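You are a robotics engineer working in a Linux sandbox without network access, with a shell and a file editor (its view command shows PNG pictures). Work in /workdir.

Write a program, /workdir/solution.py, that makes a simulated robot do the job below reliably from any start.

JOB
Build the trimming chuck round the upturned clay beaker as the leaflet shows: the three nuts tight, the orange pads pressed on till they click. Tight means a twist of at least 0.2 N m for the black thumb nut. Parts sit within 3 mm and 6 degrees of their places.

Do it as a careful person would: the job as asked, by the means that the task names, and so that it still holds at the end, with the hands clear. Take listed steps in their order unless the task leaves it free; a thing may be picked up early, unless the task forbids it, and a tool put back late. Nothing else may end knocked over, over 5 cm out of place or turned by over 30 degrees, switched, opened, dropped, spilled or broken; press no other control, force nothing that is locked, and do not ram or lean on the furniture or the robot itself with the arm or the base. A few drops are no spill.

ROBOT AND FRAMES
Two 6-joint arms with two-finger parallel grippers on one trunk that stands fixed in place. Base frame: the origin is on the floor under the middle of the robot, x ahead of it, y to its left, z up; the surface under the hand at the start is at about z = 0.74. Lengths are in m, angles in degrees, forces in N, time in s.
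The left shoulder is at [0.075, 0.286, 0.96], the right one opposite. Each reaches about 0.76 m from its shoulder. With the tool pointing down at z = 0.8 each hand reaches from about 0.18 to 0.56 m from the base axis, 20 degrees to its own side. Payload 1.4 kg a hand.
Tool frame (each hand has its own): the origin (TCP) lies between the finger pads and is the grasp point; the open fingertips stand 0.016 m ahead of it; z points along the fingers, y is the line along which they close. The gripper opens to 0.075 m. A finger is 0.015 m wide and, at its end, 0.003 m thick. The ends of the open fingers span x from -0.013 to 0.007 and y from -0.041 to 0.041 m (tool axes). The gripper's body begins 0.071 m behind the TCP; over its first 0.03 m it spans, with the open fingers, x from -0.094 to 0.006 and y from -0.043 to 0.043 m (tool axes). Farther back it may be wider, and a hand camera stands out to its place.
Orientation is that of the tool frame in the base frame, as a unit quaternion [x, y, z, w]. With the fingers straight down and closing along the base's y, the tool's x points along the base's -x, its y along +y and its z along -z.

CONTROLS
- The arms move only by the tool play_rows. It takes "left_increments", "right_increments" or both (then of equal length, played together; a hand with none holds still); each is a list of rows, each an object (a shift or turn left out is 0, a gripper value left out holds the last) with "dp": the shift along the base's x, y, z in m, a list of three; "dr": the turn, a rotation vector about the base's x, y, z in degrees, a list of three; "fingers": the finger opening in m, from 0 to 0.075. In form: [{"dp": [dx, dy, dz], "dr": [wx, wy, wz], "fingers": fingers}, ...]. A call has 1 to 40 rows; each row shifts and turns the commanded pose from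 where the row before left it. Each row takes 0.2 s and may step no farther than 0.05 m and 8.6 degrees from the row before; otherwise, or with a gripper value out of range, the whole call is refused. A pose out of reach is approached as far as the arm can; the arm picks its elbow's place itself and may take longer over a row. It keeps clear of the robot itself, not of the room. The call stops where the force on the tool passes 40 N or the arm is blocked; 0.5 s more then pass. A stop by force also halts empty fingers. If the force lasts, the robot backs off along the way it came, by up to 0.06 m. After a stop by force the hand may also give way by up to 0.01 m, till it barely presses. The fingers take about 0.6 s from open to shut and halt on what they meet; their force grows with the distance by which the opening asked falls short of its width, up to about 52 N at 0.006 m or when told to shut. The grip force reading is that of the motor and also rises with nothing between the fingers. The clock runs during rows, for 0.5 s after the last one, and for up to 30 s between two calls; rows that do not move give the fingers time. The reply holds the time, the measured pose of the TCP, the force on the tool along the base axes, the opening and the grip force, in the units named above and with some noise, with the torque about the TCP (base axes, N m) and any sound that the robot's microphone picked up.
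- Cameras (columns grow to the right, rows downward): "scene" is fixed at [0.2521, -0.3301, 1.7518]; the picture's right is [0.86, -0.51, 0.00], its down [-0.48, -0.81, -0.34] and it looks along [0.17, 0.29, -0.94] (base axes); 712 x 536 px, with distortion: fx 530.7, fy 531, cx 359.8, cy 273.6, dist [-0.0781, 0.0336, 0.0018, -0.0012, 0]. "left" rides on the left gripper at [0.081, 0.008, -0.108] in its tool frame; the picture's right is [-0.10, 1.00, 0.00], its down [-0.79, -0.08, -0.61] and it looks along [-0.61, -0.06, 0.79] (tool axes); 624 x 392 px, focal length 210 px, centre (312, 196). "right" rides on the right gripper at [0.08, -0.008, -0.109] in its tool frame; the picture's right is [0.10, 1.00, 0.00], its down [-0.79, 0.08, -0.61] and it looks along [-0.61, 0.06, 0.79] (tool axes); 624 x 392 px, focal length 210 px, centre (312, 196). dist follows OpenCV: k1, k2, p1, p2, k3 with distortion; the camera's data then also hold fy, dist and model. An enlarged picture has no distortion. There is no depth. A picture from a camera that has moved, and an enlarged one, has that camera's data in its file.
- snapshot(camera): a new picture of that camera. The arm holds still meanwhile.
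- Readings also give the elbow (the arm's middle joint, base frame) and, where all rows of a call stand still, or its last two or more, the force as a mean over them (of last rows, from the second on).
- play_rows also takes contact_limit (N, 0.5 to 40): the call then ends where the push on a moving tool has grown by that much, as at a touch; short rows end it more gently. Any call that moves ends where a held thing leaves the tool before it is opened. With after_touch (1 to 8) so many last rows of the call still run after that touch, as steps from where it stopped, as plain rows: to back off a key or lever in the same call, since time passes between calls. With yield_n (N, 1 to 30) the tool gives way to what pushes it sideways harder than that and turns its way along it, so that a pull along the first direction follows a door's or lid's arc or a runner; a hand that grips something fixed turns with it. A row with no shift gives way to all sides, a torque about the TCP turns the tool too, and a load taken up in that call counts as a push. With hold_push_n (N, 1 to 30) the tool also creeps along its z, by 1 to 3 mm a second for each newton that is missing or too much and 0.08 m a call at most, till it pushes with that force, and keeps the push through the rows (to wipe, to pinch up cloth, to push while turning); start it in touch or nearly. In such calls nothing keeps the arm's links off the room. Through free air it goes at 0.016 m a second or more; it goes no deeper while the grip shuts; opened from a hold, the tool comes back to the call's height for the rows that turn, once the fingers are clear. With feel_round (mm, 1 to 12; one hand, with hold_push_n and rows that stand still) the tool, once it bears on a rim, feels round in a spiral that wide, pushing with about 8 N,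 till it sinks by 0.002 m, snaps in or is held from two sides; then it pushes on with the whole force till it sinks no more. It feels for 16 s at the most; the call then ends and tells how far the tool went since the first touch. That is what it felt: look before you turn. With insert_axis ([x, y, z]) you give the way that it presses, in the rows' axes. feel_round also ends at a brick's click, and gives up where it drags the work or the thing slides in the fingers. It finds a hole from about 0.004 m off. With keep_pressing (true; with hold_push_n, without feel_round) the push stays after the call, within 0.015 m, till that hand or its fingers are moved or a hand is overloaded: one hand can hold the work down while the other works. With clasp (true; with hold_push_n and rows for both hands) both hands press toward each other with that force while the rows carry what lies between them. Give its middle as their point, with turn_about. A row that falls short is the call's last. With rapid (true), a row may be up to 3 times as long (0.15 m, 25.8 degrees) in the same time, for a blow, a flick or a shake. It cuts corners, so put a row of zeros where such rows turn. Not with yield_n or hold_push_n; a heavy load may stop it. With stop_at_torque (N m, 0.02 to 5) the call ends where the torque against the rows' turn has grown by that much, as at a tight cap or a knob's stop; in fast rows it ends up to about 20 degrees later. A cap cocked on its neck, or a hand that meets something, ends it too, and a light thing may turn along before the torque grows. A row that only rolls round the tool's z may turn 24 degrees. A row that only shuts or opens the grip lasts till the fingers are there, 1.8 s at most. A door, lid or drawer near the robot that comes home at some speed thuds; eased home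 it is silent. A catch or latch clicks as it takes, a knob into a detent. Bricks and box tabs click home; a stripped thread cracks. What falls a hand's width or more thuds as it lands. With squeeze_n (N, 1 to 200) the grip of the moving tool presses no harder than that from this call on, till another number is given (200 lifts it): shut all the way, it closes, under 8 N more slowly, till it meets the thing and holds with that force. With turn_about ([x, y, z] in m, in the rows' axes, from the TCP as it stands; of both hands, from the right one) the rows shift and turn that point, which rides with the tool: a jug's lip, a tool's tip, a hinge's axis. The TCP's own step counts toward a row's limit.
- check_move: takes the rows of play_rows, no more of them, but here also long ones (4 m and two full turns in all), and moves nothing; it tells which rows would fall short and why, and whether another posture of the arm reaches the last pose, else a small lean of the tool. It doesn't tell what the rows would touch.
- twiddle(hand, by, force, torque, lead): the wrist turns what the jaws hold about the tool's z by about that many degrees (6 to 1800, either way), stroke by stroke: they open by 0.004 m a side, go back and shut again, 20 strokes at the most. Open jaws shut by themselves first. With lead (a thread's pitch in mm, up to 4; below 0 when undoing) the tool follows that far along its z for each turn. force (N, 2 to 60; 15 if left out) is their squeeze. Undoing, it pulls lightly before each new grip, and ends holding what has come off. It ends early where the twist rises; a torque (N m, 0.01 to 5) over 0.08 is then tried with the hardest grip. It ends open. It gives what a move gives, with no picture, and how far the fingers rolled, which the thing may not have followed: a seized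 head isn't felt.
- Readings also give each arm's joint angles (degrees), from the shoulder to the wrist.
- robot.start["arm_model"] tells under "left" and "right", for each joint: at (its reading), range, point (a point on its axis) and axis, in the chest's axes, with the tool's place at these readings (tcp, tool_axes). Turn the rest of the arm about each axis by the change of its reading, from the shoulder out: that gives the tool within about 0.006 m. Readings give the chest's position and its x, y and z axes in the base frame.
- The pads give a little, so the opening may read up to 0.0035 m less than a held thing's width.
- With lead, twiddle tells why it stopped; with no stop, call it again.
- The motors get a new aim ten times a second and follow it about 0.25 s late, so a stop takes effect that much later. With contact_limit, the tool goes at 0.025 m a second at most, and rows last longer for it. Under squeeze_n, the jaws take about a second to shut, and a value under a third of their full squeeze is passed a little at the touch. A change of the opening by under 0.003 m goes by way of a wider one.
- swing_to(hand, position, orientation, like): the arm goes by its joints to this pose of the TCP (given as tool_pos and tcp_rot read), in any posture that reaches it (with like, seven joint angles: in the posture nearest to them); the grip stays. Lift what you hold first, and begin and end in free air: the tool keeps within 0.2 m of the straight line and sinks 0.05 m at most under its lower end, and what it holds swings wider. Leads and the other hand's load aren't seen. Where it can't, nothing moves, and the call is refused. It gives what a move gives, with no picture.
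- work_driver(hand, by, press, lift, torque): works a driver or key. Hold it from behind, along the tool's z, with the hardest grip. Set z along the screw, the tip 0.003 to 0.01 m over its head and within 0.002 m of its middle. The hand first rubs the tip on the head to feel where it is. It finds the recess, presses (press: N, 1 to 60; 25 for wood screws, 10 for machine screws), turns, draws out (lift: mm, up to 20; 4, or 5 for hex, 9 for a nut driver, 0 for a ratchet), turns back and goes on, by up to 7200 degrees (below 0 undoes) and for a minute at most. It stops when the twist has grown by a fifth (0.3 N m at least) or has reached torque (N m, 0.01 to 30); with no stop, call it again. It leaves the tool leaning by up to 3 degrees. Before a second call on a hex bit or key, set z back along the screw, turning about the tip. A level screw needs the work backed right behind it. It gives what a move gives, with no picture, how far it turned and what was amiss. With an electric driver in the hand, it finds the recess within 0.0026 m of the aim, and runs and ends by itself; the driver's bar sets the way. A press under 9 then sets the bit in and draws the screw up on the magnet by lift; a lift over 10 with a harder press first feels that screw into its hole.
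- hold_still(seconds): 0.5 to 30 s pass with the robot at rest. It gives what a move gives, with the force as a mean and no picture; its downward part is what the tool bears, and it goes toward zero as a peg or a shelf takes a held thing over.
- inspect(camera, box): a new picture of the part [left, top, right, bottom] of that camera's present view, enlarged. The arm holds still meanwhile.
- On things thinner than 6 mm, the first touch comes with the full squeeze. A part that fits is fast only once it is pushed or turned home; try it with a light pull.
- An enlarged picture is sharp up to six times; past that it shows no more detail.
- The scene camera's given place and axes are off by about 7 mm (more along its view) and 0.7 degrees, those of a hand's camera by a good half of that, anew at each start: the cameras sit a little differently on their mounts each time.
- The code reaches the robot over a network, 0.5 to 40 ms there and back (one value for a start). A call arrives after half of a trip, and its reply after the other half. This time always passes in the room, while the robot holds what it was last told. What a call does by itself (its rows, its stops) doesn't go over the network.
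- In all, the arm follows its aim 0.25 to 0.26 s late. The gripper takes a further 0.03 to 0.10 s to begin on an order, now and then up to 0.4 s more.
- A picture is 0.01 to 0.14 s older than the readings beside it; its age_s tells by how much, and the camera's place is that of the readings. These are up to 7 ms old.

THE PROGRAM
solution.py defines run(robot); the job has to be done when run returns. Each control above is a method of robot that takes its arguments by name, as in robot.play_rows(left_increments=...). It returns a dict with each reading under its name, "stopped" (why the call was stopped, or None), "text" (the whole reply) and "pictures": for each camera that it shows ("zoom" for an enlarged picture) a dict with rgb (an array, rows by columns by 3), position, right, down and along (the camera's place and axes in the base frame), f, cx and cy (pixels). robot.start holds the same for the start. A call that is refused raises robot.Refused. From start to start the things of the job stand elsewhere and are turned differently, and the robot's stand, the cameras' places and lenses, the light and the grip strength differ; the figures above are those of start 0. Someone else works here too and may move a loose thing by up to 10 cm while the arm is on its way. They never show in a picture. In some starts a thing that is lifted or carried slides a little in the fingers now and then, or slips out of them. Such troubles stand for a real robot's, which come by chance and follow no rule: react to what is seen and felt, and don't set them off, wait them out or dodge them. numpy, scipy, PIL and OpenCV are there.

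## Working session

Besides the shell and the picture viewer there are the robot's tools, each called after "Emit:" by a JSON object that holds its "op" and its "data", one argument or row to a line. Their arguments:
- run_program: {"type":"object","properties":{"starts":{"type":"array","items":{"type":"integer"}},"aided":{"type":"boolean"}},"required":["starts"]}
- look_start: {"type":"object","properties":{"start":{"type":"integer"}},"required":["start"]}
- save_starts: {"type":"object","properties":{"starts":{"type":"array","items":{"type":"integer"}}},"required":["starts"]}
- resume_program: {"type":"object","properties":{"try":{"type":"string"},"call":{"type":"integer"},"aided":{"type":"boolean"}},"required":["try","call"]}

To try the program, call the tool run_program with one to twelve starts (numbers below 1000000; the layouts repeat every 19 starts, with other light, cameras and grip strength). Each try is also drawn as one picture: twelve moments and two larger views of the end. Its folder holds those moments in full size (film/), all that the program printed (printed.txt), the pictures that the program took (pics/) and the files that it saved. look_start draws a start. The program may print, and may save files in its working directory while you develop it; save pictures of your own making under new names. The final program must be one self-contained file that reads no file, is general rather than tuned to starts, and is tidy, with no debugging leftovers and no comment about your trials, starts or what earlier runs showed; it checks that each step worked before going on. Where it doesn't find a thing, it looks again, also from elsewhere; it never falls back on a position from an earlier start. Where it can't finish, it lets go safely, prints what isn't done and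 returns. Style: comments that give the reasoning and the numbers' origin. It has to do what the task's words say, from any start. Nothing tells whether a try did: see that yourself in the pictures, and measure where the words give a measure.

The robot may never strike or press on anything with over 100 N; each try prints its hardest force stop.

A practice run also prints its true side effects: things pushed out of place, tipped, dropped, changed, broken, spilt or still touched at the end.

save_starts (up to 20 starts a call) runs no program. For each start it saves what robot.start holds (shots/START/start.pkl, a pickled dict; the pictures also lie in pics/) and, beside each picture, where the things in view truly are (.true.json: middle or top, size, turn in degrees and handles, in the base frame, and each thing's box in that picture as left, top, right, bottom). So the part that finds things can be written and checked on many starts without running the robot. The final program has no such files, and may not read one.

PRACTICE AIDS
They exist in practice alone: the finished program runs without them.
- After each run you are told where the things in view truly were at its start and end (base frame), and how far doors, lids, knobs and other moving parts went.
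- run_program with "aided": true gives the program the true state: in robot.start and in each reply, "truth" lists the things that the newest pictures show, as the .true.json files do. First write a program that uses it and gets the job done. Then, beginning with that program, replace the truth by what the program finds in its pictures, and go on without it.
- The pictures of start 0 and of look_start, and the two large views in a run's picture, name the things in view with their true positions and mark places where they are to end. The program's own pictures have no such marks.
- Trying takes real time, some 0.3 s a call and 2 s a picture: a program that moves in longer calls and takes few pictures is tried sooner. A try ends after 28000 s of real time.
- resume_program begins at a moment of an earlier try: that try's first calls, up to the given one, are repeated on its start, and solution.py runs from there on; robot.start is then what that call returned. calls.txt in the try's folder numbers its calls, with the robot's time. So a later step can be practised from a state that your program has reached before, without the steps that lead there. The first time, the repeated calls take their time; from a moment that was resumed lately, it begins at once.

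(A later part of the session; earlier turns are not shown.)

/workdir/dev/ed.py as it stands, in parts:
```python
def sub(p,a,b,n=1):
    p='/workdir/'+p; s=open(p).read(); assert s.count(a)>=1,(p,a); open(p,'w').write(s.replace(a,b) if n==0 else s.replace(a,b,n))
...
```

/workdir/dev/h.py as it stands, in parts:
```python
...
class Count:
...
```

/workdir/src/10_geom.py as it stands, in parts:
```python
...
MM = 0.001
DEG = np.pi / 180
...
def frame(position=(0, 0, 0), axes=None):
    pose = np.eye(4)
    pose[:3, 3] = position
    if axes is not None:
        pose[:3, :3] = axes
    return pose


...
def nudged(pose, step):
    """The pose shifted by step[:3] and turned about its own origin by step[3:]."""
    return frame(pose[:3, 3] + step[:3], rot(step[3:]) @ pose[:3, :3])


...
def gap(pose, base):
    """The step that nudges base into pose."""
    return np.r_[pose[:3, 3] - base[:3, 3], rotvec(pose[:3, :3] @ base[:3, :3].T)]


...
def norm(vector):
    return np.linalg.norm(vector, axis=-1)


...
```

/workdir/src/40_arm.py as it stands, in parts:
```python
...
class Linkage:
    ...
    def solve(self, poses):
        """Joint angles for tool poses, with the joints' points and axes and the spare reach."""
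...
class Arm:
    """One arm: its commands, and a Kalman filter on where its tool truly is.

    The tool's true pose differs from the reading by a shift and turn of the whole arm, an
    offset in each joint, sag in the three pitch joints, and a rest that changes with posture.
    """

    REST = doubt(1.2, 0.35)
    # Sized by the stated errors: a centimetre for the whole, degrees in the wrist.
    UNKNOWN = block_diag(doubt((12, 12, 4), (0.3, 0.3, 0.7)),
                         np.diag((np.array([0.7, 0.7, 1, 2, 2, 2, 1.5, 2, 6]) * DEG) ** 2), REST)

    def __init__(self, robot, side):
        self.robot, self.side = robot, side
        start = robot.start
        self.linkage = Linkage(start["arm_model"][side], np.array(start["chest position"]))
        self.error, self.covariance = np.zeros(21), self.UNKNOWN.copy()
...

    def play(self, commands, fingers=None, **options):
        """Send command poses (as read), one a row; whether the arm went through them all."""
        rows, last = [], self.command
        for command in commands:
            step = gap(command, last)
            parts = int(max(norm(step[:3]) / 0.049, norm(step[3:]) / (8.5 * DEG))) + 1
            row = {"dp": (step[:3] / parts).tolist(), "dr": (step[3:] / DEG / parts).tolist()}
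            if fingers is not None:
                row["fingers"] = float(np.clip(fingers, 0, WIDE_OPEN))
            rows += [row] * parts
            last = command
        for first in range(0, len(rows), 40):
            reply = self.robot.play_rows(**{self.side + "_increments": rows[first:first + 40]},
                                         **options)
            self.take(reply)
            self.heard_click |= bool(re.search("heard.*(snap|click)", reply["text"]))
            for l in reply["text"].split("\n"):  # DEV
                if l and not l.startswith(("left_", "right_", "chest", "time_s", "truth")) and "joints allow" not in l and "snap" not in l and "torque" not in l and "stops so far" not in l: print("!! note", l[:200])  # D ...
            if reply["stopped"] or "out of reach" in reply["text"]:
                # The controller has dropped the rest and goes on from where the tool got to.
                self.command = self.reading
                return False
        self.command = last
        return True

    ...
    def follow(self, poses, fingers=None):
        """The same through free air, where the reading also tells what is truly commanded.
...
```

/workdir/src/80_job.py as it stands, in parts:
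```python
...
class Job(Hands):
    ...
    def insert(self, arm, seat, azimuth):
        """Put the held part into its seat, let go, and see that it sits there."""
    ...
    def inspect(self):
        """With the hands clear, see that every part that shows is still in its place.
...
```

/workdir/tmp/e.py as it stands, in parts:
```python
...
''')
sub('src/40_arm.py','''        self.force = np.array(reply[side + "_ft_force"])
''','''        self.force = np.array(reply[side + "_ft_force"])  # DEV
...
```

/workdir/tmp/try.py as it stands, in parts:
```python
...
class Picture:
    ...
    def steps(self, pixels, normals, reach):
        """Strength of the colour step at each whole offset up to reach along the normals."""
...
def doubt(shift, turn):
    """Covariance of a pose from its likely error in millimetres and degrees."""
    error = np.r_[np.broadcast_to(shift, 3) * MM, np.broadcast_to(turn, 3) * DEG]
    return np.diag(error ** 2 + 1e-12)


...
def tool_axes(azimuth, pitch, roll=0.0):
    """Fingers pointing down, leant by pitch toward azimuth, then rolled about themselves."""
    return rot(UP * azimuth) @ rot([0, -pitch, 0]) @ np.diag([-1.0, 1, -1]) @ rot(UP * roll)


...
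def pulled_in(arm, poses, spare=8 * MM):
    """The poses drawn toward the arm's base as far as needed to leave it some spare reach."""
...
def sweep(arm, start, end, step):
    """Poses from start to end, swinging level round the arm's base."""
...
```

```bash
cd /workdir; cat src/60_eyes.py; cat src/20_fit.py
```

```text
# ---------------------------------------------------------------- looking

STANDING = doubt((4, 4, 0.2), (0.1, 0.1, 4))        # a loose part as the scene camera places it
TUMBLED = doubt(4, 8)                               # one that rests askew on other things
FRESH_GRIP = doubt(2, 3)
FOUND = 0.4     # share of a part's visible edges that a picture must bear out
GONE = 0.25     # and the share that bare table or a shadow may feign
RESTLESS = doubt(0.2, 0.3)      # what a held part may do between two looks
LOST = Arm.UNKNOWN / 4          # what is in doubt again once a hand has turned up out of place
JOLTS = np.arange(-30, 31, 10) * MM     # a fit finds its own way over some 5 mm

Fit = collections.namedtuple("Fit", "share lost seen tools scene poses")


class Eyes:
    """The three cameras, and joint fits of the hands and the parts to their pictures."""

    def __init__(self, robot, arms, things):
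        self.robot, self.arms, self.things = robot, arms, things
        self.lenses = {name: robot.start["pictures"][name] for name in ("scene", "left", "right")}
        # The stated error of the scene camera, which is larger along its view.
        self.scene = Picture(self.lenses["scene"]).given
        self.scene_spread = doubt((8, 8, 14), 0.8)
        self.laid_out = []  # the scene camera's views of the table before anything was touched
        self.mirages = []   # parts that were not to be had where they had been seen

    def trust(self, thing):
        """How much a sighting counts, given how often one like it has come to nothing."""
        return 0.75 ** sum(other.kind == thing.kind and norm(other.middle - thing.middle) < 12 * MM
                           and other.pose[:3, 2] @ thing.pose[:3, 2] > 0.96 for other in self.mirages)

    def camera(self, arm):
        return self.scene if arm is None else arm.pose @ arm.mount

    def in_view(self, places, margin):
        """Whether no arm comes between the scene camera and each place, give or take a margin."""
        eye = self.scene[:3, 3]
        limbs = np.concatenate([beads(arm, [arm.pose])[0] for arm in self.arms]) - eye
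        return norm(np.cross(limbs, unit(places - eye)[..., None, :])).min(-1) > 0.07 + margin

    def enlarge(self, name, box, scale=1):
        data = self.robot.inspect(camera=name, box=[int(round(v)) for v in box])["pictures"]["zoom"]
        rgb = cv2.resize(data["rgb"], None, fx=scale, fy=scale)
        return Picture({**data, "rgb": rgb, **{key: data[key] * scale for key in ("f", "cx", "cy")}})

    def shoot(self, arm, centre, radius):
        """A picture, by a hand's camera or else the scene's, of a ball that big round centre."""
        name = arm.side if arm else "scene"
        lens = self.lenses[name]
        size = np.array(lens["rgb"].shape[1::-1])
        local = carry(inverse(self.camera(arm)), centre)
        local[2] = max(local[2], 0.02)
        flat = local[:2] / local[2]
        k1, k2 = lens.get("dist", (0, 0))[:2]
        middle = flat * (1 + k1 * (flat @ flat) + k2 * (flat @ flat) ** 2) * lens["f"]
        # Enlarging past six times shows no more.
        half = size / 2 * np.clip(2 * radius / local[2] * lens["f"] / size[1], 1 / 6, 1)
        middle = np.clip(middle + [lens["cx"], lens["cy"]], half, size - half)
        picture = self.enlarge(name, [*(middle - half), *(middle + half)])
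        picture.arm = arm
        if arm:
            arm.note(picture.given @ inverse(arm.given_mount))
        return picture

    def calibrate(self, arm):
        """Find where the camera truly sits on its hand, from the outline of the open fingers."""
        arm.set_fingers(WIDE_OPEN)
        picture = self.enlarge(arm.side, [225, 140, 399, 250])
        arm.mount = arm.given_mount = inverse(arm.reading) @ picture.given
        fits = []
        for depth in np.arange(-9, 10, 3) * MM:     # a wrong scale would match one finger only
            camera = Unknown(arm.given_mount, doubt(4, 0.2))
            camera.local = shifted(camera.guess, camera.guess[:3, 2] * depth)
            fits.append(Sighting(picture, camera, finger_outline(), Unknown(np.eye(4))))
            align(fits[-1:])
            adjust(fits[-1:], (8, 5, 3, 1.5, 1))
        best = max(fits, key=lambda fit: fit.share)
        arm.mount = best.camera.local
        return best.share > 0.8

    def blockers(self, picture, poses, tools):
        """What may hide things in a picture, each as (owner, solids, pose, margin)."""
        found = [(thing, thing.shape.solids, unknown, 0.3 * MM) for thing, unknown in poses.items()]
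        for arm in self.arms:
            if arm is picture.arm:
                found.append((arm, arm.solids()[:9], tools[arm], 1 * MM))
            else:
                found.append((arm, arm.solids(), tools[arm], 2.5 * MM))
                joints = arm.linkage.limb(arm.pose)
                links = [Convex(np.concatenate([corners(*[(-0.045, 0.045)] * 3) + end for end in ends]))
                         for ends in zip(joints, joints[1:])]
                found.append((arm, links, Unknown(np.eye(4)), 0.0))
        return found

    def sightings(self, picture, camera, poses, tools, shown):
        """A sighting of each of the shown things that lies within the picture."""
        eye = camera.pose[:3, 3]

        def cone(solids, unknown):
            points = carry(unknown.pose, [solid.middle for solid in solids])
            middle = points.mean(0)
            reach = (norm(points - middle) + [solid.reach for solid in solids]).max() + 0.02
            return unit(middle - eye), np.arcsin(min(reach / norm(middle - eye), 1))

        def overlap(a, b):
            return np.arccos(np.clip(a[0] @ b[0], -1, 1)) < a[1] + b[1]

        middle, corner = unit(picture.rays(camera.pose, [picture.size / 2, (0, 0)]))
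        view = middle, 1.3 * np.arccos(middle @ corner)
        blockers = [(b, cone(b[1], b[2])) for b in self.blockers(picture, poses, tools)]
        found = {}
        for thing in shown:
            own = cone(thing.shape.solids, poses[thing])
            if overlap(own, view):
                near = [b for b, other in blockers
                        if b[0] is not thing and (b[0] in self.arms or overlap(own, other))]
                found[thing] = Sighting(picture, camera, thing.shape, poses[thing],
                                        lambda near=near: [(s, u.pose, g) for _, s, u, g in near])
        return found

    def fit(self, pictures, wanted, lost=None, jolt=0.0):
        """Fit the hands and the things to pictures; a lost hand sets out a jolt along its view."""
        tools = {arm: Unknown(arm.pose, arm.spread) for arm in self.arms}
        if lost:
            effect = lost.effect(lost.reading)
            tools[lost] = Unknown(lost.pose, lost.spread + effect @ LOST @ effect.T)
            tools[lost].local = shifted(lost.pose, self.camera(lost)[:3, 2] * jolt)
        scene = Unknown(self.scene, self.scene_spread)
        poses = {thing: Unknown(thing.pose, thing.spread) for thing in self.things}
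        for arm in self.arms:
            if arm.held:
                poses[arm.held] = Unknown(arm.grip, arm.grip_spread + RESTLESS, tools[arm])
        shown = [*wanted, *(t for t in self.things if t not in wanted and t.fitted)]
        cameras = {arm: Unknown(arm.mount, None, tools[arm]) for arm in self.arms} | {None: scene}
        seen = [self.sightings(p, cameras[p.arm], poses, tools, shown) for p in pictures]
        every = [sighting for group in seen for sighting in group.values()]
        if every:
            align([s for group in seen for thing, s in group.items() if thing in wanted] or every)
            adjust(every)
        share = sum(s.matched for s in every) / max(sum(s.count for s in every), 1)
        return Fit(share - 0.02 * bool(lost), lost, seen, tools, scene, {t: poses[t] for t in shown})

    def study(self, pictures, wanted, learn=True, thorough=False):
        """Fit the hands and the things to pictures just taken.

        Returns the share of each wanted thing's visible edges that was found (None if too
        few are visible). Only what was found is learnt from. Seen from a wrong distance, half
        of the edges can still be made to fit, so a thorough study tries other distances, too.
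        """
        fits = [self.fit(pictures, wanted)]
        fits += [self.fit(pictures, wanted, picture.arm, jolt) for picture in pictures
                 for jolt in JOLTS if thorough and picture.arm]
        _, lost, seen, tools, scene, poses = max(fits, key=by_score)
        if lost: print("!! lost", lost.side, round(fits[0].share, 3), round(max(f.share for f in fits) + 0.02, 3), np.round(gap(tools[lost].local, lost.pose)[:3] / MM, 1))  # DEV
        shares = {}
        for thing in poses:
            own = [group[thing] for group in seen if thing in group]
            count = sum(s.count for s in own)
            shares[thing] = sum(s.matched for s in own) / count if count >= 12 else None
        self.last = seen, shares  # DEV
        if not learn or any(shares[thing] is not None and shares[thing] < FOUND for thing in wanted):
            return {thing: shares[thing] for thing in wanted}
        if lost:
            lost.covariance += LOST
        for arm in self.arms:
            if tools[arm].spread is not tools[arm].doubt:
                arm.learn(tools[arm])
        self.scene, self.scene_spread = scene.local, scene.spread + doubt(0.1, 0.01)
        for thing, unknown in poses.items():
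            if unknown.doubt is not None and (shares[thing] or 0) >= FOUND:
                thing.pose = unknown.pose
                holder = next((arm for arm in self.arms if arm.held is thing), None)
                if holder:
                    holder.grip, holder.grip_spread = unknown.local, unknown.spread
                else:
                    # Half of the old doubt is kept, as one look shares its errors with the next.
                    thing.spread = (unknown.spread + thing.spread) / 2
        return {thing: shares[thing] for thing in wanted}


# ---------------------------------------------------------------- fitting shapes to pictures

class Picture:
    """An enlarged (hence undistorted) picture and the camera pose that came with it."""

    def __init__(self, data):
        self.rgb = np.ascontiguousarray(data["rgb"])
        self.f = float(data["f"])
        self.centre = np.array([data["cx"], data["cy"]]) - 0.5  # pixel indices, not corners
        u, _, vt = np.linalg.svd(np.array([data["right"], data["down"], data["along"]]).T)
        self.given = frame(data["position"], u @ vt)
        self.size = np.array(self.rgb.shape[1::-1])
        # The root lifts edges between dark things (nut, fingers) nearer to those of light ones.
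        self.tone = cv2.GaussianBlur(16 * np.sqrt(self.rgb.astype(np.float32) + 8), (0, 0), 0.8)

    def grain(self):
        """Which way edges run; doubled angles count alike from either side and cancel clutter."""
        dx, dy = (cv2.Sobel(self.tone, cv2.CV_32F, *d, scale=1 / 8) for d in ((1, 0), (0, 1)))
        xx, xy, yy = (dx * dx).sum(2), (dx * dy).sum(2), (dy * dy).sum(2)
        grain = np.dstack([xx - yy, 2 * xy]) / (xx + yy + (2 * Sighting.FAINT) ** 2)[..., None]
        return 2 * cv2.GaussianBlur(grain, (0, 0), 2)   # an edge two pixels off still counts

    def project(self, camera, points):
        local = carry(inverse(camera), points)
        depth = np.maximum(local[..., 2], 1e-3)
        return local[..., :2] / depth[..., None] * self.f + self.centre, depth

    def rays(self, camera, pixels):
        flat = (np.asarray(pixels, float) - self.centre) / self.f
        return np.concatenate([flat, np.ones_like(flat[..., :1])], -1) @ camera[:3, :3].T

    def ground(self, camera, pixels, height):
        """Where the rays through pixels meet the level plane at that height."""
        rays = self.rays(camera, pixels)
        return camera[:3, 3] + rays * ((height - camera[2, 3]) / rays[..., 2])[..., None]

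    def inside(self, pixels, border=3):
        return ((pixels >= border) & (pixels < self.size - border)).all(-1)

    def steps(self, pixels, normals, reach):
        """Strength of the colour step at each whole offset up to reach along the normals."""
        offsets = np.arange(-reach - 1, reach + 2)
        line = pixels[:, None] + offsets[None, :, None] * normals[:, None]
        along = normals[:, None, ::-1] * [1, -1]
        colour = sum(cv2.remap(self.tone, (line + k * along).astype(np.float32), None,
                               cv2.INTER_LINEAR, borderMode=cv2.BORDER_REPLICATE)
                     for k in (-1.5, 0, 1.5)) / 3
        return norm(colour[:, 2:] - colour[:, :-2]) / 2


class Unknown:
    """A pose to be fitted: its first guess within its parent, and the doubt (covariance) of that."""

    def __init__(self, guess, doubt=None, parent=None):
        self.local = self.guess = guess
        self.doubt = self.spread = doubt
        self.parent = parent

    @property
    def pose(self):
        return self.parent.pose @ self.local if self.parent else self.local

    def chain(self):
        """This pose and those it rides on, as far as they are free to change."""
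        return ([] if self.doubt is None else [self]) + (self.parent.chain() if self.parent else [])


def doubt(shift, turn):
    """Covariance of a pose from its likely error in millimetres and degrees."""
    error = np.r_[np.broadcast_to(shift, 3) * MM, np.broadcast_to(turn, 3) * DEG]
    return np.diag(error ** 2 + 1e-12)


class Sighting:
    """One shape in one picture: ties the pose of a camera to the pose of a thing."""

    FAINT = 2.2  # colour step per pixel that the grain of a picture seldom reaches

    def __init__(self, picture, camera, shape, thing, blockers=lambda: ()):
        self.picture, self.camera, self.shape, self.thing = picture, camera, shape, thing
        self.blockers = blockers
        self.count, self.matched = 0, 0

    def trace(self, spacing=4.0):
        """Lay out the edge points that should be visible at the present poses."""
        picture, camera, pose = self.picture, self.camera.pose, self.thing.pose
        eye = camera[:3, 3]
        step = spacing * norm(pose[:3, 3] - eye) / picture.f
        local, tangents = self.shape.edges(carry(inverse(pose), eye), step)
        points = carry(pose, local)
        pixels, depth = picture.project(camera, points)
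        ahead = picture.project(camera, points + 1e-4 * tangents @ pose[:3, :3].T)[0]
        keep = picture.inside(pixels) & (depth > 0.075)    # any nearer, small flaws of a shape loom large
        blockers = [(self.shape.solids, pose, -0.05 * MM), *self.blockers()]
        keep[keep] = ~hidden(points[keep], eye, blockers)
        self.local, self.pixels = local[keep], pixels[keep]
        self.normals = unit(ahead - pixels)[keep][:, ::-1] * [1, -1]
        self.count = len(self.local)

    def search(self, reach):
        """Note every colour step within reach of each edge point."""
        self.trace()
        self.matched = 0
        if self.count:
            steps = self.picture.steps(self.pixels, self.normals, reach + 1)
            before, here, after = steps[:, :-2], steps[:, 1:-1], steps[:, 2:]
            peak = (here >= before) & (here > after) & (here > self.FAINT)
            bend = np.minimum(before - 2 * here + after, -1e-6)
            self.offsets = np.arange(-reach, reach + 1) + np.clip((before - after) / bend / 2, -1, 1)
            self.worth = peak * here ** 2 / (here ** 2 + (2 * self.FAINT) ** 2)

    def moved(self):
        """How far each point has gone along its normal since it was traced."""
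        pixels = self.picture.project(self.camera.pose, carry(self.thing.pose, self.local))[0]
        return ((pixels - self.pixels) * self.normals).sum(1)

    def blur(self):
        """The likely error (pixels) of the worst placed point."""
        unknowns = list(dict.fromkeys(self.thing.chain() + self.camera.chain()))
        slopes = self.slopes(unknowns)
        return np.sqrt(((slopes @ block_diag(*(u.spread for u in unknowns))) * slopes).sum(1).max())

    def misses(self, width):
        """Each point's distance (pixels) from its likeliest step, and the trust in that pairing."""
        miss = self.offsets - self.moved()[:, None]
        trust = self.worth / (1 + (miss / width) ** 2) ** 2
        best = np.arange(self.count), trust.argmax(1)
        return miss[best], trust[best]

    def slopes(self, unknowns):
        """How far each point moves along its normal as each of the unknowns is nudged."""
        camera = self.camera.pose
        points = carry(self.thing.pose, self.local)
        local = carry(inverse(camera), points)
        radial = (self.normals * local[:, :2]).sum(1) / local[:, 2]
        pull = np.c_[self.normals, -radial] * (self.picture.f / local[:, 2:]) @ camera[:3, :3].T
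        slopes = np.zeros((self.count, len(unknowns), 6))
        for sign, end in ((1, self.thing), (-1, self.camera)):
            for link in end.chain():
                axes = link.parent.pose[:3, :3] if link.parent else np.eye(3)
                lever = np.cross(points - link.pose[:3, 3], pull)
                slopes[:, unknowns.index(link)] += sign * np.c_[pull @ axes, lever @ axes]
        return slopes.reshape(self.count, -1)

    @property
    def share(self):
        return self.matched / max(self.count, 1)


def solve(sightings, pairing):
    """One Gauss-Newton step for all poses; pairing gives a sighting's misses and their weights."""
    unknowns = list(dict.fromkeys(u for s in sightings for u in s.thing.chain() + s.camera.chain()))
    normal = block_diag(*(np.linalg.inv(u.doubt) for u in unknowns))
    force = normal @ np.concatenate([gap(u.guess, u.local) for u in unknowns])
    for sighting in (s for s in sightings if s.count):
        miss, weight = pairing(sighting)
        slopes = sighting.slopes(unknowns)
        normal += slopes.T @ (slopes * weight[:, None])
        force += slopes.T @ (weight * miss)
    scale = np.outer(*[np.diag(normal) ** -0.5] * 2)
    spread = np.linalg.inv(normal * scale) * scale
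    step = spread @ force
    for i, unknown in enumerate(unknowns):
        own = slice(6 * i, 6 * i + 6)
        unknown.local, unknown.spread = nudged(unknown.local, step[own]), spread[own, own]


def adjust(sightings, widths=(6, 3, 1.5, 1.0)):
    """Fit all poses at once: robust least squares on the edges, from coarse to fine."""
    def pairing(sighting):
        miss, trust = sighting.misses(width)
        sighting.matched = int(((np.abs(miss) < 1.5) & (trust > 0.02)).sum())
        # Neighbouring points share their errors, so some ten count as one.
        return miss, trust / (10 * (0.4 * width) ** 2)

    for width in widths:
        for sighting in sightings:
            sighting.search(int(2.5 * width + 2))
        for _ in range(4):
            solve(sightings, pairing)


def align(sightings):
    """Bring each shape roughly onto its picture, searching as far as its doubt calls for."""
    def pairing(sighting):
        wanted = shifts.get(sighting)
        if wanted is None:
            return np.zeros(sighting.count), np.zeros(sighting.count)
        return sighting.normals @ wanted - sighting.moved(), np.full(sighting.count, 0.3 / sighting.count)

    shifts = {}
    for sighting in sightings:
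        sighting.trace(spacing=6.0)
        if sighting.count >= 8:
            shift, score = best_shift(sighting, int(min(3 * sighting.blur() + 6, 200)))
            if score > 0.25:
                shifts[sighting] = shift
    for _ in range(2):
        solve(sightings, pairing)


def best_shift(sighting, reach):
    """The picture shift (pixels) that lays a shape best on edges running its way, and how well."""
    sighting.trace(spacing=6.0)
    if sighting.count < 8:
        return np.zeros(2), 0.0
    normals = sighting.normals
    field = np.pad(sighting.picture.grain, ((reach, reach), (reach, reach), (0, 0)))
    wanted = np.c_[normals[:, 0] ** 2 - normals[:, 1] ** 2, 2 * normals.prod(1)].astype(np.float32)
    score = np.zeros((2 * reach + 1, 2 * reach + 1), np.float32)
    for (x, y), way in zip(sighting.pixels.round().astype(int), wanted):
        score += field[y:y + 2 * reach + 1, x:x + 2 * reach + 1] @ way
    y, x = np.unravel_index(score.argmax(), score.shape)
    return np.array([x, y]) - reach, float(score.max()) / sighting.count
```

```bash
cd /workdir; cat dev/h.py dev/stub_full.py; cat dev/cams.py; cat dev/rp.py; ls dev; cat dev/head.txt
```

```text
"""dev harness: builds state from truth, logs overlays"""
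import sys,os,time; sys.path.insert(0,'/workdir/dev')
from lib import *
KIND={'chuck plate':'plate','centre pin':'pin','centring cone':'cone','leather-hard beaker':'beaker','trimming spinner':'spinner','chuck slider':'slider','chuck rod':'rod','black thumb nut':'nut','chuck pad':'pad'}
def from_truth(t):
    k=KIND[t['name']]; x,y,_=t['centre']; yaw=t['yaw']*DEG
    if k=='plate':
        th=Thing(k,upright(x,y,PLATE_FACE,yaw+90*DEG)); th.fitted=True; return th
    p=upright(x,y,t['foot_top_z'][0],yaw)
    if k=='slider': p=p@frame((-0.0228,0,0))
    return Thing(k,p,STANDING)
class Count:
    def __init__(s,r,n=0): s._r=r; s.n=n; s.start=r.start; s.Refused=r.Refused; s.last=None; s.truth=None; s.t=0
    def __getattr__(s,k):
        f=getattr(s._r,k)
        def g(**a):
            s.n+=1; r=f(**a); s.last=r; s.t=r.get('time_s',s.t)
            if 'truth' in r: s.truth=r['truth']
            return r
        return g
def overlay(eyes,name):
    ims=[draw(list(g.values())) for g in eyes.last[0] if g]
    if ims: tile(ims,2,name+'.jpg')
def extra(text): return [l for l in text.split('\n') if l and not l.startswith(('left_','right_','chest','time_s','truth')) and 'joints allow' not in l]
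KEEP=True
def devhands(robot,start,cls=None):
    robot=Count(robot); H=(cls or Hands)(robot)
    H.things+=[from_truth(t) for t in json.load(open(f'/workdir/shots/{start}/pics/000_scene.true.json'))['things'] if t['name'] in KIND]
    instrument(H); return H
def instrument(H):
    robot=H.robot
    study=H.eyes.study
    def st(P,wanted,*a,**k):
        old=[a_.pose for a_ in H.arms]; ot=[t.pose for t in wanted]; sh=study(P,wanted,*a,**k)
        print(f'[{robot.n}] look',{k.kind:v and round(v,2) for k,v in sh.items()},*[f'{a_.side[0]}d{show6(gap(a_.pose,o))}' for a_,o in zip(H.arms,old) if any(p.arm is a_ for p in P)],*[f'{t.kind}d{show6(gap(t.pose,o))}' for t,o in zip(wanted,ot) if t.kind!='plate'])
        overlay(H.eyes,'L%04d'%robot.n)
        if KEEP: pickle.dump([[(s.picture.rgb,s.picture.f,s.picture.centre,s.camera.pose,t.kind,id(t),s.thing.pose,[([c.points for c in b[0]],b[1],b[2]) for b in s.blockers()]) for t,s in g.items()] for g in H.eyes.last[0]],open('K%04d.pkl'%robot.n,'wb'))
        return sh
    H.eyes.study=st
def save(H,name):
    mis=H.__dict__.pop('mishaps',None); r=H.robot; st=H.eyes.__dict__.pop('study',None); last=H.eyes.__dict__.pop('last',None)
    class P(pickle.Pickler):
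        def persistent_id(s,o): return 'robot' if o is r else None
    P(open(f'/workdir/tmp/{name}.pkl','wb')).dump((H,r.n)); H.eyes.study=st; H.eyes.last=last; H.mishaps=mis; print('SAVED',name,'at call',r.n)
def load(robot,name):
    robot=Count(robot)
    class U(pickle.Unpickler):
        def persistent_load(s,i): return robot
    H,robot.n=U(open(f'/workdir/tmp/{name}.pkl','rb')).load(); instrument(H)
    for t in H.things: t.shape=SHAPES[t.kind]
    for k,v in dict(dropped=[],last_move=None,failed=[]).items(): H.__dict__.setdefault(k,v)
    H.eyes.__dict__.setdefault('mirages',[]); H.mishaps=Trouble,robot.Refused,ValueError,cv2.error
    return H
def rep(arm,tag,text=''):
    print(f'[{arm.robot.n}]',tag,'lag',show6(gap(arm.reading,arm.command)),'F',arm.force,'T',arm.torque,'w',arm.opening,extra(text))
import sys; sys.path.insert(0,'/workdir/dev')
from h2 import *
def run(robot):
    whole(start(robot))
import glob,json,sys,numpy as np,re
fs=sorted(glob.glob('shots/*/pics/000_scene.json'),key=lambda f:int(f.split('/')[1]))
if len(sys.argv)>1 and sys.argv[1]=='runs': fs=sorted(glob.glob('runs/03[3-9]*/pics/000_scene.json'))
elif len(sys.argv)>1: fs=[f for f in fs if int(f.split('/')[1])>=int(sys.argv[1])]
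for f in fs:
    d=json.load(open(f)); a=d['along']
    print(f.split('/')[1],np.round(d['position'],2),'down %.0f az %.0f'%(np.degrees(np.arcsin(-a[2])),np.degrees(np.arctan2(a[1],a[0]))),'f %.0f'%d['f'],'c %.0f %.0f'%(d['cx'],d['cy']),d.get('model',''),np.round(d.get('dist',[0])[:2],2))
"""offline replay of a run from a saved state, on its recorded pictures"""
from h import *
import h
h.KEEP=False
class Desync(BaseException): pass
class Tape:
    Refused=KeyError
    def __init__(s,run,n):
        s.dir=f'/workdir/runs/{run}'; s.n=n; s.start=None; s.H=None
        s.calls={int(l.split()[0]):l.split()[3] for l in open(s.dir+'/calls.txt') if l[0].isdigit()}
        f=sorted(int(os.path.basename(x).split('_')[0]) for x in glob.glob(s.dir+'/pics/*_zoom.json')); s.file=dict(zip([k for k,v in s.calls.items() if v=='inspect'],f))
    def step(s,kind):
        s.n+=1
        if s.calls.get(s.n)!=kind: raise Desync(f'{s.n}: wanted {kind}')
    def pic(s,n,rgb=True):
        n=s.file[n]; d=json.load(open(f'{s.dir}/pics/{n:03d}_zoom.json')); d['rgb']=cv2.imread(f'{s.dir}/pics/{n:03d}_zoom.png')[...,::-1] if rgb else np.zeros((4,4,3),np.uint8); return d
    def inspect(s,camera,box):
        s.step('inspect'); return {'pictures':{'zoom':s.pic(s.n)}}
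    def play_rows(s,**a):
        s.step('play_rows'); side='left' if 'left_increments' in a else 'right'; arm=s.H.arms[side=='right']; pose=arm.command
        w=arm.opening
        for r in a[side+'_increments']:
            pose=nudged(pose,np.r_[r['dp'],np.array(r['dr'])*DEG]); w=r.get('fingers',w)
        if w==0: w=GRIPS[(arm.held or s.H.last_move.thing).kind][0]*MM
        n=s.n+1
        while s.calls.get(n)=='inspect':
            p=Picture(s.pic(n,False)).given@inverse(arm.given_mount)
            if norm(p[:3,3]-pose[:3,3])<0.03: pose=p; break
            n+=1
        return {side+'_gripper_width':w,side+'_ft_force':[0,0,0],side+'_ft_torque':[0,0,0],side+'_tool_pos':pose[:3,3],side+'_tcp_rot':Rotation.from_matrix(pose[:3,:3]).as_quat(),'text':'','stopped':None}
def replay(run,n):
    os.makedirs('/workdir/tmp/rp',exist_ok=True); os.chdir('/workdir/tmp/rp')
    T=Tape(run,n); H=load(T,f's_{run}_{n}'); T.H=H; return H
__pycache__
build.py
cams.py
ctx.sh
d1.py
dims.py
ed.py
h.py
h2.py
h3.py
head.txt
ins.py
kf.py
kin.py
kin0.py
lib.py
m1.py
m2.py
m3.py
m4.py
m5.py
mont.py
rp.py
stub_drop.py
stub_full.py
stub_land.py
stub_notight.py
sv.py
t1.py
t10.py
t2.py
t3.py
t4.py
t5.py
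t6.py
t7.py
t8.py
t9.py
x.py
"""Builds the trimming chuck round the upturned beaker, in the order of the leaflet.

Neither the arms' readings nor the cameras' stated places are true to the millimetre that the
job needs. So the edges of the parts' known shapes are fitted to enlarged pictures, together with
the poses of the hands, all in one frame that is tied to the chuck's plate. Each part is taken
with a grip that is planned to clear everything else, steered over its seat by eye, worked in
under a light push and checked. After any mishap the table is surveyed afresh and the step is
tried again in a different way.
"""
```

```bash
cd /workdir; cat solution.py; cat dev/h2.py; ls runs | tail -20; cat runs/045*/printed.txt | head -60
```

```text
import sys; sys.path.insert(0,'/workdir/dev')
from h2 import *
def flow(a,b):
    a,b=[cv2.cvtColor(x,cv2.COLOR_RGB2GRAY) for x in (a,b)]
    o=cv2.SIFT_create(); k1,d1=o.detectAndCompute(a[:200],None); k2,d2=o.detectAndCompute(b[:260],None)
    if d1 is None or d2 is None or len(d2)<2: return None
    m=[x for x,y in cv2.BFMatcher().knnMatch(d1,d2,k=2) if x.distance<0.7*y.distance]
    return round(float(np.median([k1[x.queryIdx].pt[1]-k2[x.trainIdx].pt[1] for x in m])),1) if m else None
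def run(robot):
    H=Job(Count(robot)); a=H.arms[1]; R=H.robot
    def shot(): return R.inspect(camera='right',box=[156,40,468,236])['pictures']['zoom']['rgb']
    def test(tag,way):
        t=R.t; a.follow(way); dt=R.t-t; ims=[shot()]
        a.play([a.command]); ims.append(shot())
        a.play([a.command]*5); ims.append(shot())
        q=a.linkage.solve(a.command)[0]
        print(tag,'dt %.1f'%(dt-.7-.2*len(way)),'q %.0f %.0f'%(q[1]/DEG,q[2]/DEG),[flow(i,ims[-1]) for i in ims[:-1]])
    def G(room,z,pitch=45):
        g=frame((0.06+.75*np.cos(.33),-0.3+.75*np.sin(.33),z),tool_axes(.33,pitch*DEG))
        for _ in range(4): g=pulled_in(a,[g],room*MM)[0]
        return g
    a.follow(sweep(a,a.pose,G(70,.93),.04))
    for z,pitch,rooms in ((.95,45,(8,20)),(.85,45,(8,20,30,45)),(.85,20,(8,30))):
        for room in rooms:
            a.follow(sweep(a,a.pose,G(room+55,z,pitch),.03))
            test(f'z {z} p {pitch} room {room}',sweep(a,a.pose,G(room,z,pitch),.03))
"""dev runner: real Job with logging"""
from h import *
import h, traceback
h.KEEP=False
def start(robot):
    robot=Count(robot); H=Job(robot); instrument(H); watch(H); return H
def watch(H):
    import lib
    find=Overview.find
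    if not hasattr(Overview,'_w'):
        Overview._w=1
        def f(s,kind,*a,**k):
            n=len(s.eyes.things); find(s,kind,*a,**k)
            if s.log: print(f'  find[{s.name}]',kind,[(float(q),*map(float,p),*['lying']*int(l),*['no']*(not ok)) for q,p,l,ok in s.log[:4]])
        Overview.find=f
        sv=Hands.survey
        def g(s):
            sv(s); n=s.robot.n
            rel=s.relief().layers[0].reshape(Relief.CELLS)
            cv2.imwrite(f'M{n:04d}.png',cv2.applyColorMap(((rel-TABLE)/0.2*255).clip(0,255).astype(np.uint8),cv2.COLORMAP_JET)[130:620,130:830][::-1,::-1])
            print('MISSING',{k:n-sum(t.kind==k for t in s.things) for k,n in KIT.items() if sum(t.kind==k for t in s.things)<n},'cal',[show6(gap(a.mount,a.given_mount))[:3] for a in s.arms])
        Hands.survey=g
        ns=Job.next_seat
        def nx(s):
            seat=ns(s); print('=====',seat,'call',s.robot.n,'t',s.robot.t)
            if seat: save(s,f's_{tag()}_{s.robot.n}')
            return seat
        Job.next_seat=nx
def tag(): return os.path.basename(os.getcwd())

def go(H,fn):
    """run fn, keeping the chatter in log.txt and printing only its tail"""
    import io,contextlib
    with open('log.txt','w',buffering=1) as f, contextlib.redirect_stdout(f):
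        try: fn()
        except BaseException: traceback.print_exc(file=f)
    L=open('log.txt').read().split('\n')
    print('\n'.join(l[:170] for l in L if l.startswith('!!')))
    print('\n'.join(l[:170] for l in L[-3:]))

def whole(H,fresh=True):
    def f():
        try:
            if fresh: H.lay_out()
            H.build(); print('BUILT',H.robot.t)
        except H.mishaps as t:
            H.free_hands(); print('GAVE UP',repr(t))
    go(H,f)
035_start31
036_start1
036_start2
036_start3
036_start4
037_start41
037_start45
037_start46
037_start48
037_start50
037_start51
037_start53
037_start56
042_start41
043_start41
044_start41
045_start3
045_start41
045_start51
045_start56
z 0.95 p 45 room 8 dt 0.1 q 59 33 [-57.1, -32.4]
z 0.95 p 45 room 20 dt 0.0 q 52 46 [-19.8, -0.3]
z 0.85 p 45 room 8 dt 0.1 q 70 33 [-74.9, -78.0]
z 0.85 p 45 room 20 dt 0.0 q 64 46 [-11.5, -0.4]
z 0.85 p 45 room 30 dt 0.0 q 60 53 [-8.0, -0.6]
z 0.85 p 45 room 45 dt 0.0 q 55 62 [0.1, 0.1]
z 0.85 p 20 room 8 dt 0.0 q 66 33 [-77.2, -62.0]
z 0.85 p 20 room 30 dt -0.0 q 55 53 [-0.1, -0.1]
z 0.95 p 45 room 8 dt 0.1 q 58 33 [-61.7, -20.0]
z 0.95 p 45 room 20 dt -0.0 q 52 46 [-10.0, -0.4]
z 0.85 p 45 room 8 dt -0.0 q 70 33 [-66.1, -77.8]
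z 0.85 p 45 room 20 dt 0.1 q 64 46 [-1.0, -0.4]
z 0.85 p 45 room 30 dt 0.1 q 60 53 [-1.3, -0.7]
z 0.85 p 45 room 45 dt 0.1 q 55 62 [-0.1, -0.0]
z 0.85 p 20 room 8 dt 0.0 q 66 33 [-72.9, -45.3]
z 0.85 p 20 room 30 dt 0.1 q 56 52 [-0.8, 0.1]
z 0.95 p 45 room 8 dt 0.1 q 58 33 [0.0, 0.0]
z 0.95 p 45 room 20 dt 0.0 q 51 47 [0.0, 0.0]
z 0.85 p 45 room 8 dt 0.1 q 70 33 [-0.0, -0.0]
z 0.85 p 45 room 20 dt 0.0 q 64 46 [0.0, 0.0]
z 0.85 p 45 room 30 dt -0.0 q 60 53 [-0.8, -0.6]
z 0.85 p 45 room 45 dt 0.1 q 55 62 [0.1, 0.0]
z 0.85 p 20 room 8 dt 0.0 q 65 34 [-0.2, -0.1]
z 0.85 p 20 room 30 dt 0.0 q 55 53 [1.7, 0.0]
z 0.95 p 45 room 8 dt 0.0 q 58 35 [26.0, 0.2]
z 0.95 p 45 room 20 dt -0.0 q 51 47 [0.4, 0.3]
z 0.85 p 45 room 8 dt 0.1 q 70 34 [89.5, 0.1]
z 0.85 p 45 room 20 dt 0.1 q 64 46 [0.7, 0.3]
z 0.85 p 45 room 30 dt 0.1 q 60 52 [0.0, -0.0]
z 0.85 p 45 room 45 dt -0.0 q 55 62 [-0.0, 0.0]
z 0.85 p 20 room 8 dt 0.0 q 65 35 [43.1, -0.2]
z 0.85 p 20 room 30 dt 0.1 q 55 53 [0.1, 0.1]
```

```bash
cd /workdir; python - <<'E'
import sys; sys.path.insert(0,'dev')
from ed import *
sub('src/40_arm.py','''    def play(self, commands, fingers=None, **options):
        """Send command poses (as read), one a row; whether the arm went through them all."""
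        rows, last = [], self.command
        for command in commands:
            step = gap(command, last)
            parts = int(max(norm(step[:3]) / 0.049, norm(step[3:]) / (8.5 * DEG))) + 1
            row = {"dp": (step[:3] / parts).tolist(), "dr": (step[3:] / DEG / parts).tolist()}
            if fingers is not None:
                row["fingers"] = float(np.clip(fingers, 0, WIDE_OPEN))
            rows += [row] * parts
            last = command
''','''    def steps(self, start, end):
        """The way from one command to the next, halved until each step is fit for a row.

        The straighter the arm, the faster its elbow swings for a given gain in reach, and the hand
        then takes seconds to settle, unseen by the readings. So the arm only stretches gently.
        """
        step = gap(end, start)
        stretch = np.diff(self.GENTLE / np.maximum(self.linkage.solve(np.array([start, end]))[3], 4 * MM))[0]
        if max(norm(step[:3]) / 0.049, norm(step[3:]) / (8.5 * DEG), stretch) <= 1:
            return [step]
        middle = nudged(start, step / 2)
        return self.steps(start, middle) + self.steps(middle, end)

    def play(self, commands, fingers=None, **options):
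        """Send command poses (as read), one a row; whether the arm went through them all."""
        grip = {} if fingers is None else {"fingers": float(np.clip(fingers, 0, WIDE_OPEN))}
        rows = [{"dp": step[:3].tolist(), "dr": (step[3:] / DEG).tolist(), **grip}
                for ends in zip([self.command, *commands], commands) for step in self.steps(*ends)]
''')
sub('src/40_arm.py','''        self.command = last
        return True''','''        self.command = commands[-1]
        return True''')
sub('src/40_arm.py','''    REST = doubt(1.2, 0.35)
''','''    GENTLE = 80 * MM
    REST = doubt(1.2, 0.35)
''')
E
grep -n "def gap" -A8 src/10_geom.py; grep -n "def nudged" -A8 src/10_geom.py
cat > solution.py <<'E'
import sys; sys.path.insert(0,'/workdir/dev')
from h2 import *
def flow(a,b):
    a,b=[cv2.cvtColor(x,cv2.COLOR_RGB2GRAY) for x in (a,b)]
    o=cv2.SIFT_create(); k1,d1=o.detectAndCompute(a[:200],None); k2,d2=o.detectAndCompute(b[:260],None)
    if d1 is None or d2 is None or len(d2)<2: return None
    m=[x for x,y in cv2.BFMatcher().knnMatch(d1,d2,k=2) if x.distance<0.7*y.distance]
    return round(float(np.median([k1[x.queryIdx].pt[1]-k2[x.trainIdx].pt[1] for x in m])),1) if m else None
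def run(robot):
    H=Job(Count(robot)); a=H.arms[1]; R=H.robot
    def shot(): return R.inspect(camera='right',box=[156,40,468,236])['pictures']['zoom']['rgb']
    def test(tag,way):
        t=R.t; a.follow(way); dt=R.t-t; ims=[shot()]
        a.play([a.command]*10); ims.append(shot())
        q=a.linkage.solve(a.command)[0]
        print(tag,'dt %.1f'%dt,'q %.0f %.0f'%(q[1]/DEG,q[2]/DEG),[flow(i,ims[-1]) for i in ims[:-1]])
    def G(room,z,pitch=45):
        g=frame((0.06+.75*np.cos(.33),-0.3+.75*np.sin(.33),z),tool_axes(.33,pitch*DEG))
        for _ in range(4): g=pulled_in(a,[g],room*MM)[0]
        return g
    a.follow(sweep(a,a.pose,G(70,.93),.04))
    for gentle in (40,80,160,320):
        Arm.GENTLE=gentle*MM
        for z,pitch,room in ((.85,45,4),(.85,45,8),(.85,45,14),(.85,20,8)):
            a.follow(sweep(a,a.pose,G(room+55,z,pitch),.03))
            test(f'g {gentle} z {z} p {pitch} room {room}',sweep(a,a.pose,G(room,z,pitch),.03))
E
```

```text
66:def gap(pose, base):
67-    """The step that nudges base into pose."""
68-    return np.r_[pose[:3, 3] - base[:3, 3], rotvec(pose[:3, :3] @ base[:3, :3].T)]
69-
70-
71-def heading(pose):
72-    return np.arctan2(pose[1, 0], pose[0, 0])
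73-
74-
53:def nudged(pose, step):
54-    """The pose shifted by step[:3] and turned about its own origin by step[3:]."""
55-    return frame(pose[:3, 3] + step[:3], rot(step[3:]) @ pose[:3, :3])
56-
57-
58-def shifted(pose, shift):
59-    return frame(pose[:3, 3] + shift, pose[:3, :3])
60-
61-
```

Emit:
{"op": "run_program", "data": {
  "starts": [3,41,56]
}}

```text
start 3: the program ran to its end; ended at 148 s after 84 calls; force stops 0; side effects: none; picture: runs/046_start3/film.png
truly, at the start (base frame, m): chuck plate middle [0.571, -0.107, 0.77], turned -87.0 degrees; centre pin middle [0.4, -0.164, 0.763], turned 34.0 degrees; centring cone middle [0.653, -0.34, 0.752], turned 137.0 degrees; leather-hard beaker middle [0.278, -0.363, 0.792], turned -147.0 degrees; trimming spinner middle [0.621, -0.439, 0.749], turned -170.0 degrees; chuck slider middle [0.267, -0.04, 0.751], turned -79.0 degrees; chuck rod middle [0.491, -0.311, 0.781], turned -68.0 degrees; chuck slider middle [0.664, 0.107, 0.751], turned -89.0 degrees; chuck rod middle [0.508, -0.352, 0.781], turned -68.0 degrees; chuck slider middle [0.289, 0.064, 0.751], turned 145.0 degrees; chuck rod middle [0.524, -0.392, 0.781], turned -68.0 degrees; black thumb nut middle [0.384, -0.249, 0.747], turned 132.0 degrees; chuck pad middle [0.526, 0.181, 0.749], turned 13.0 degrees; black thumb nut middle [0.322, -0.021, 0.747], turned -109.0 degrees; chuck pad middle [0.385, -0.089, 0.749], turned -79.0 degrees; black thumb nut middle [0.607, 0.08, 0.747], turned 75.0 degrees
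truly, at the end (base frame, m): chuck plate middle [0.571, -0.107, 0.77], turned -87.0 degrees; centre pin middle [0.4, -0.164, 0.763], turned 34.0 degrees; centring cone middle [0.653, -0.34, 0.752], turned 137.0 degrees; leather-hard beaker middle [0.278, -0.363, 0.792], turned -147.0 degrees; trimming spinner middle [0.621, -0.439, 0.749], turned -170.0 degrees; chuck slider middle [0.267, -0.04, 0.751], turned -79.0 degrees; chuck rod middle [0.491, -0.311, 0.781], turned -68.0 degrees; chuck slider middle [0.664, 0.107, 0.751], turned -89.0 degrees; chuck rod middle [0.508, -0.352, 0.781], turned -68.0 degrees; chuck slider middle [0.289, 0.064, 0.751], turned 145.0 degrees; chuck rod middle [0.524, -0.392, 0.781], turned -68.0 degrees; black thumb nut middle [0.384, -0.249, 0.747], turned 132.0 degrees; chuck pad middle [0.526, 0.181, 0.749], turned 13.0 degrees; black thumb nut middle [0.322, -0.021, 0.747], turned -109.0 degrees; chuck pad middle [0.385, -0.089, 0.749], turned -79.0 degrees; black thumb nut middle [0.607, 0.08, 0.747], turned 75.0 degrees
g 40 z 0.85 p 45 room 4 dt 2.0 q 70 34 [-54.3]
g 40 z 0.85 p 45 room 8 dt 1.9 q 70 33 [-61.0]
g 40 z 0.85 p 45 room 14 dt 1.6 q 67 40 [-17.5]
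g 40 z 0.85 p 20 room 8 dt 1.9 q 66 33 [-74.3]
g 80 z 0.85 p 45 room 4 dt 3.3 q 70 34 [-1.0]
g 80 z 0.85 p 45 room 8 dt 3.2 q 70 33 [-19.8]
g 80 z 0.85 p 45 room 14 dt 2.2 q 67 40 [-1.2]
g 80 z 0.85 p 20 room 8 dt 3.2 q 65 34 [-1.0]
g 160 z 0.85 p 45 room 4 dt 5.8 q 70 34 [-0.8]
g 160 z 0.85 p 45 room 8 dt 5.8 q 70 34 [-0.4]
g 160 z 0.85 p 45 room 14 dt 3.6 q 66 41 [-0.0]
g 160 z 0.85 p 20 room 8 dt 5.7 q 66 33 [-0.6]
g 320 z 0.85 p 45 room 4 dt 11.1 q 70 34 [-0.1]
g 320 z 0.85 p 45 room 8 dt 11.3 q 70 33 [-0.0]
g 320 z 0.85 p 45 room 14 dt 6.2 q 67 40 [-0.0]
g 320 z 0.85 p 20 room 8 dt 11.3 q 65 34 [-0.6]

start 41: the program ran to its end; ended at 148 s after 84 calls; force stops 0; side effects: none; picture: runs/046_start41/film.png
truly, at the start (base frame, m): chuck plate middle [0.571, -0.107, 0.77], turned -87.0 degrees; centre pin middle [0.4, -0.164, 0.763], turned 34.0 degrees; centring cone middle [0.653, -0.34, 0.752], turned 137.0 degrees; leather-hard beaker middle [0.278, -0.363, 0.792], turned -147.0 degrees; trimming spinner middle [0.621, -0.439, 0.749], turned -170.0 degrees; chuck slider middle [0.267, -0.04, 0.751], turned -79.0 degrees; chuck rod middle [0.491, -0.311, 0.781], turned -68.0 degrees; chuck slider middle [0.664, 0.107, 0.751], turned -89.0 degrees; chuck rod middle [0.508, -0.352, 0.781], turned -68.0 degrees; chuck slider middle [0.289, 0.064, 0.751], turned 145.0 degrees; chuck rod middle [0.524, -0.392, 0.781], turned -68.0 degrees; black thumb nut middle [0.384, -0.249, 0.747], turned 132.0 degrees; chuck pad middle [0.526, 0.181, 0.749], turned 13.0 degrees; black thumb nut middle [0.322, -0.021, 0.747], turned -109.0 degrees; chuck pad middle [0.385, -0.089, 0.749], turned -79.0 degrees; black thumb nut middle [0.607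, 0.08, 0.747], turned 75.0 degrees
truly, at the end (base frame, m): chuck plate middle [0.571, -0.107, 0.77], turned -87.0 degrees; centre pin middle [0.4, -0.164, 0.763], turned 34.0 degrees; centring cone middle [0.653, -0.34, 0.752], turned 137.0 degrees; leather-hard beaker middle [0.278, -0.363, 0.792], turned -147.0 degrees; trimming spinner middle [0.621, -0.439, 0.749], turned -170.0 degrees; chuck slider middle [0.267, -0.04, 0.751], turned -79.0 degrees; chuck rod middle [0.491, -0.311, 0.781], turned -68.0 degrees; chuck slider middle [0.664, 0.107, 0.751], turned -89.0 degrees; chuck rod middle [0.508, -0.352, 0.781], turned -68.0 degrees; chuck slider middle [0.289, 0.064, 0.751], turned 145.0 degrees; chuck rod middle [0.524, -0.392, 0.781], turned -68.0 degrees; black thumb nut middle [0.384, -0.249, 0.747], turned 132.0 degrees; chuck pad middle [0.526, 0.181, 0.749], turned 13.0 degrees; black thumb nut middle [0.322, -0.021, 0.747], turned -109.0 degrees; chuck pad middle [0.385, -0.089, 0.749], turned -79.0 degrees; black thumb nut middle [0.607, 0.08, 0.747], turned 75.0 degrees
g 40 z 0.85 p 45 room 4 dt 2.0 q 70 33 [-73.2]
g 40 z 0.85 p 45 room 8 dt 1.9 q 70 33 [-41.6]
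g 40 z 0.85 p 45 room 14 dt 1.6 q 67 40 [-20.8]
g 40 z 0.85 p 20 room 8 dt 1.9 q 65 33 [-66.2]
g 80 z 0.85 p 45 room 4 dt 3.3 q 70 34 [-0.9]
g 80 z 0.85 p 45 room 8 dt 3.1 q 70 34 [-0.7]
g 80 z 0.85 p 45 room 14 dt 1.9 q 67 40 [-0.0]
g 80 z 0.85 p 20 room 8 dt 3.1 q 65 33 [-0.6]
g 160 z 0.85 p 45 room 4 dt 6.1 q 70 33 [-0.8]
g 160 z 0.85 p 45 room 8 dt 5.8 q 70 34 [-0.0]
g 160 z 0.85 p 45 room 14 dt 3.6 q 67 40 [-0.0]
g 160 z 0.85 p 20 room 8 dt 5.9 q 66 33 [-1.0]
g 320 z 0.85 p 45 room 4 dt 11.0 q 70 33 [-0.3]
g 320 z 0.85 p 45 room 8 dt 11.5 q 70 33 [0.2]
g 320 z 0.85 p 45 room 14 dt 6.3 q 67 40 [-0.4]
g 320 z 0.85 p 20 room 8 dt 11.3 q 66 33 [0.9]

start 56: the program ran to its end; ended at 149 s after 84 calls; force stops 0; side effects: none; picture: runs/046_start56/film.png
truly, at the start (base frame, m): chuck plate middle [0.575, -0.121, 0.77], turned -87.0 degrees; centre pin middle [0.295, -0.28, 0.763], turned -166.0 degrees; centring cone middle [0.746, -0.375, 0.752], turned -86.0 degrees; leather-hard beaker middle [0.494, -0.51, 0.792], turned -37.0 degrees; trimming spinner middle [0.74, -0.047, 0.749], turned 124.0 degrees; chuck slider middle [0.408, 0.252, 0.751], turned 87.0 degrees; chuck rod middle [0.469, -0.335, 0.781], turned -88.0 degrees; chuck slider middle [0.342, 0.073, 0.751], turned 53.0 degrees; chuck rod middle [0.471, -0.379, 0.781], turned -88.0 degrees; chuck slider middle [0.407, -0.175, 0.751], turned -169.0 degrees; chuck rod middle [0.473, -0.423, 0.781], turned -88.0 degrees; black thumb nut middle [0.595, 0.205, 0.747], turned -11.0 degrees; chuck pad middle [0.513, 0.098, 0.749], turned -159.0 degrees; black thumb nut middle [0.356, 0.171, 0.747], turned -62.0 degrees; chuck pad middle [0.627, 0.1, 0.749], turned -44.0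 degrees; black thumb nut middle [0.582, 0.031, 0.747], turned -19.0 degrees
truly, at the end (base frame, m): chuck plate middle [0.575, -0.121, 0.77], turned -87.0 degrees; centre pin middle [0.295, -0.28, 0.763], turned -166.0 degrees; centring cone middle [0.746, -0.375, 0.752], turned -86.0 degrees; leather-hard beaker middle [0.494, -0.51, 0.792], turned -37.0 degrees; trimming spinner middle [0.74, -0.047, 0.749], turned 124.0 degrees; chuck slider middle [0.408, 0.252, 0.751], turned 87.0 degrees; chuck slider middle [0.342, 0.073, 0.751], turned 53.0 degrees; chuck slider middle [0.407, -0.175, 0.751], turned -169.0 degrees; chuck rod middle [0.473, -0.423, 0.781], turned -88.0 degrees; black thumb nut middle [0.595, 0.205, 0.747], turned -11.0 degrees; chuck pad middle [0.513, 0.098, 0.749], turned -159.0 degrees; black thumb nut middle [0.356, 0.171, 0.747], turned -62.0 degrees; chuck pad middle [0.627, 0.1, 0.749], turned -44.0 degrees; black thumb nut middle [0.582, 0.031, 0.747], turned -19.0 degrees; chuck pad middle [0.416, 0.132, 0.749], turned -78.0 degrees; rod block middle [0.47, -0.357, 0.752], turned -88.0 degrees
g 40 z 0.85 p 45 room 4 dt 1.9 q 70 34 [-0.0]
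g 40 z 0.85 p 45 room 8 dt 2.0 q 70 34 [0.2]
g 40 z 0.85 p 45 room 14 dt 1.6 q 66 41 [0.2]
g 40 z 0.85 p 20 room 8 dt 2.0 q 65 35 [0.0]
g 80 z 0.85 p 45 room 4 dt 3.3 q 69 35 [0.2]
g 80 z 0.85 p 45 room 8 dt 3.4 q 70 34 [0.2]
g 80 z 0.85 p 45 room 14 dt 1.9 q 66 41 [0.2]
g 80 z 0.85 p 20 room 8 dt 3.2 q 65 34 [0.0]
g 160 z 0.85 p 45 room 4 dt 5.8 q 70 34 [0.0]
g 160 z 0.85 p 45 room 8 dt 5.7 q 70 35 [-0.1]
g 160 z 0.85 p 45 room 14 dt 3.5 q 66 41 [0.3]
g 160 z 0.85 p 20 room 8 dt 6.0 q 65 34 [-0.4]
g 320 z 0.85 p 45 room 4 dt 11.1 q 70 33 [0.2]
g 320 z 0.85 p 45 room 8 dt 11.2 q 70 34 [0.0]
g 320 z 0.85 p 45 room 14 dt 6.4 q 66 41 [1.1]
g 320 z 0.85 p 20 room 8 dt 11.3 q 65 35 [0.1]
```

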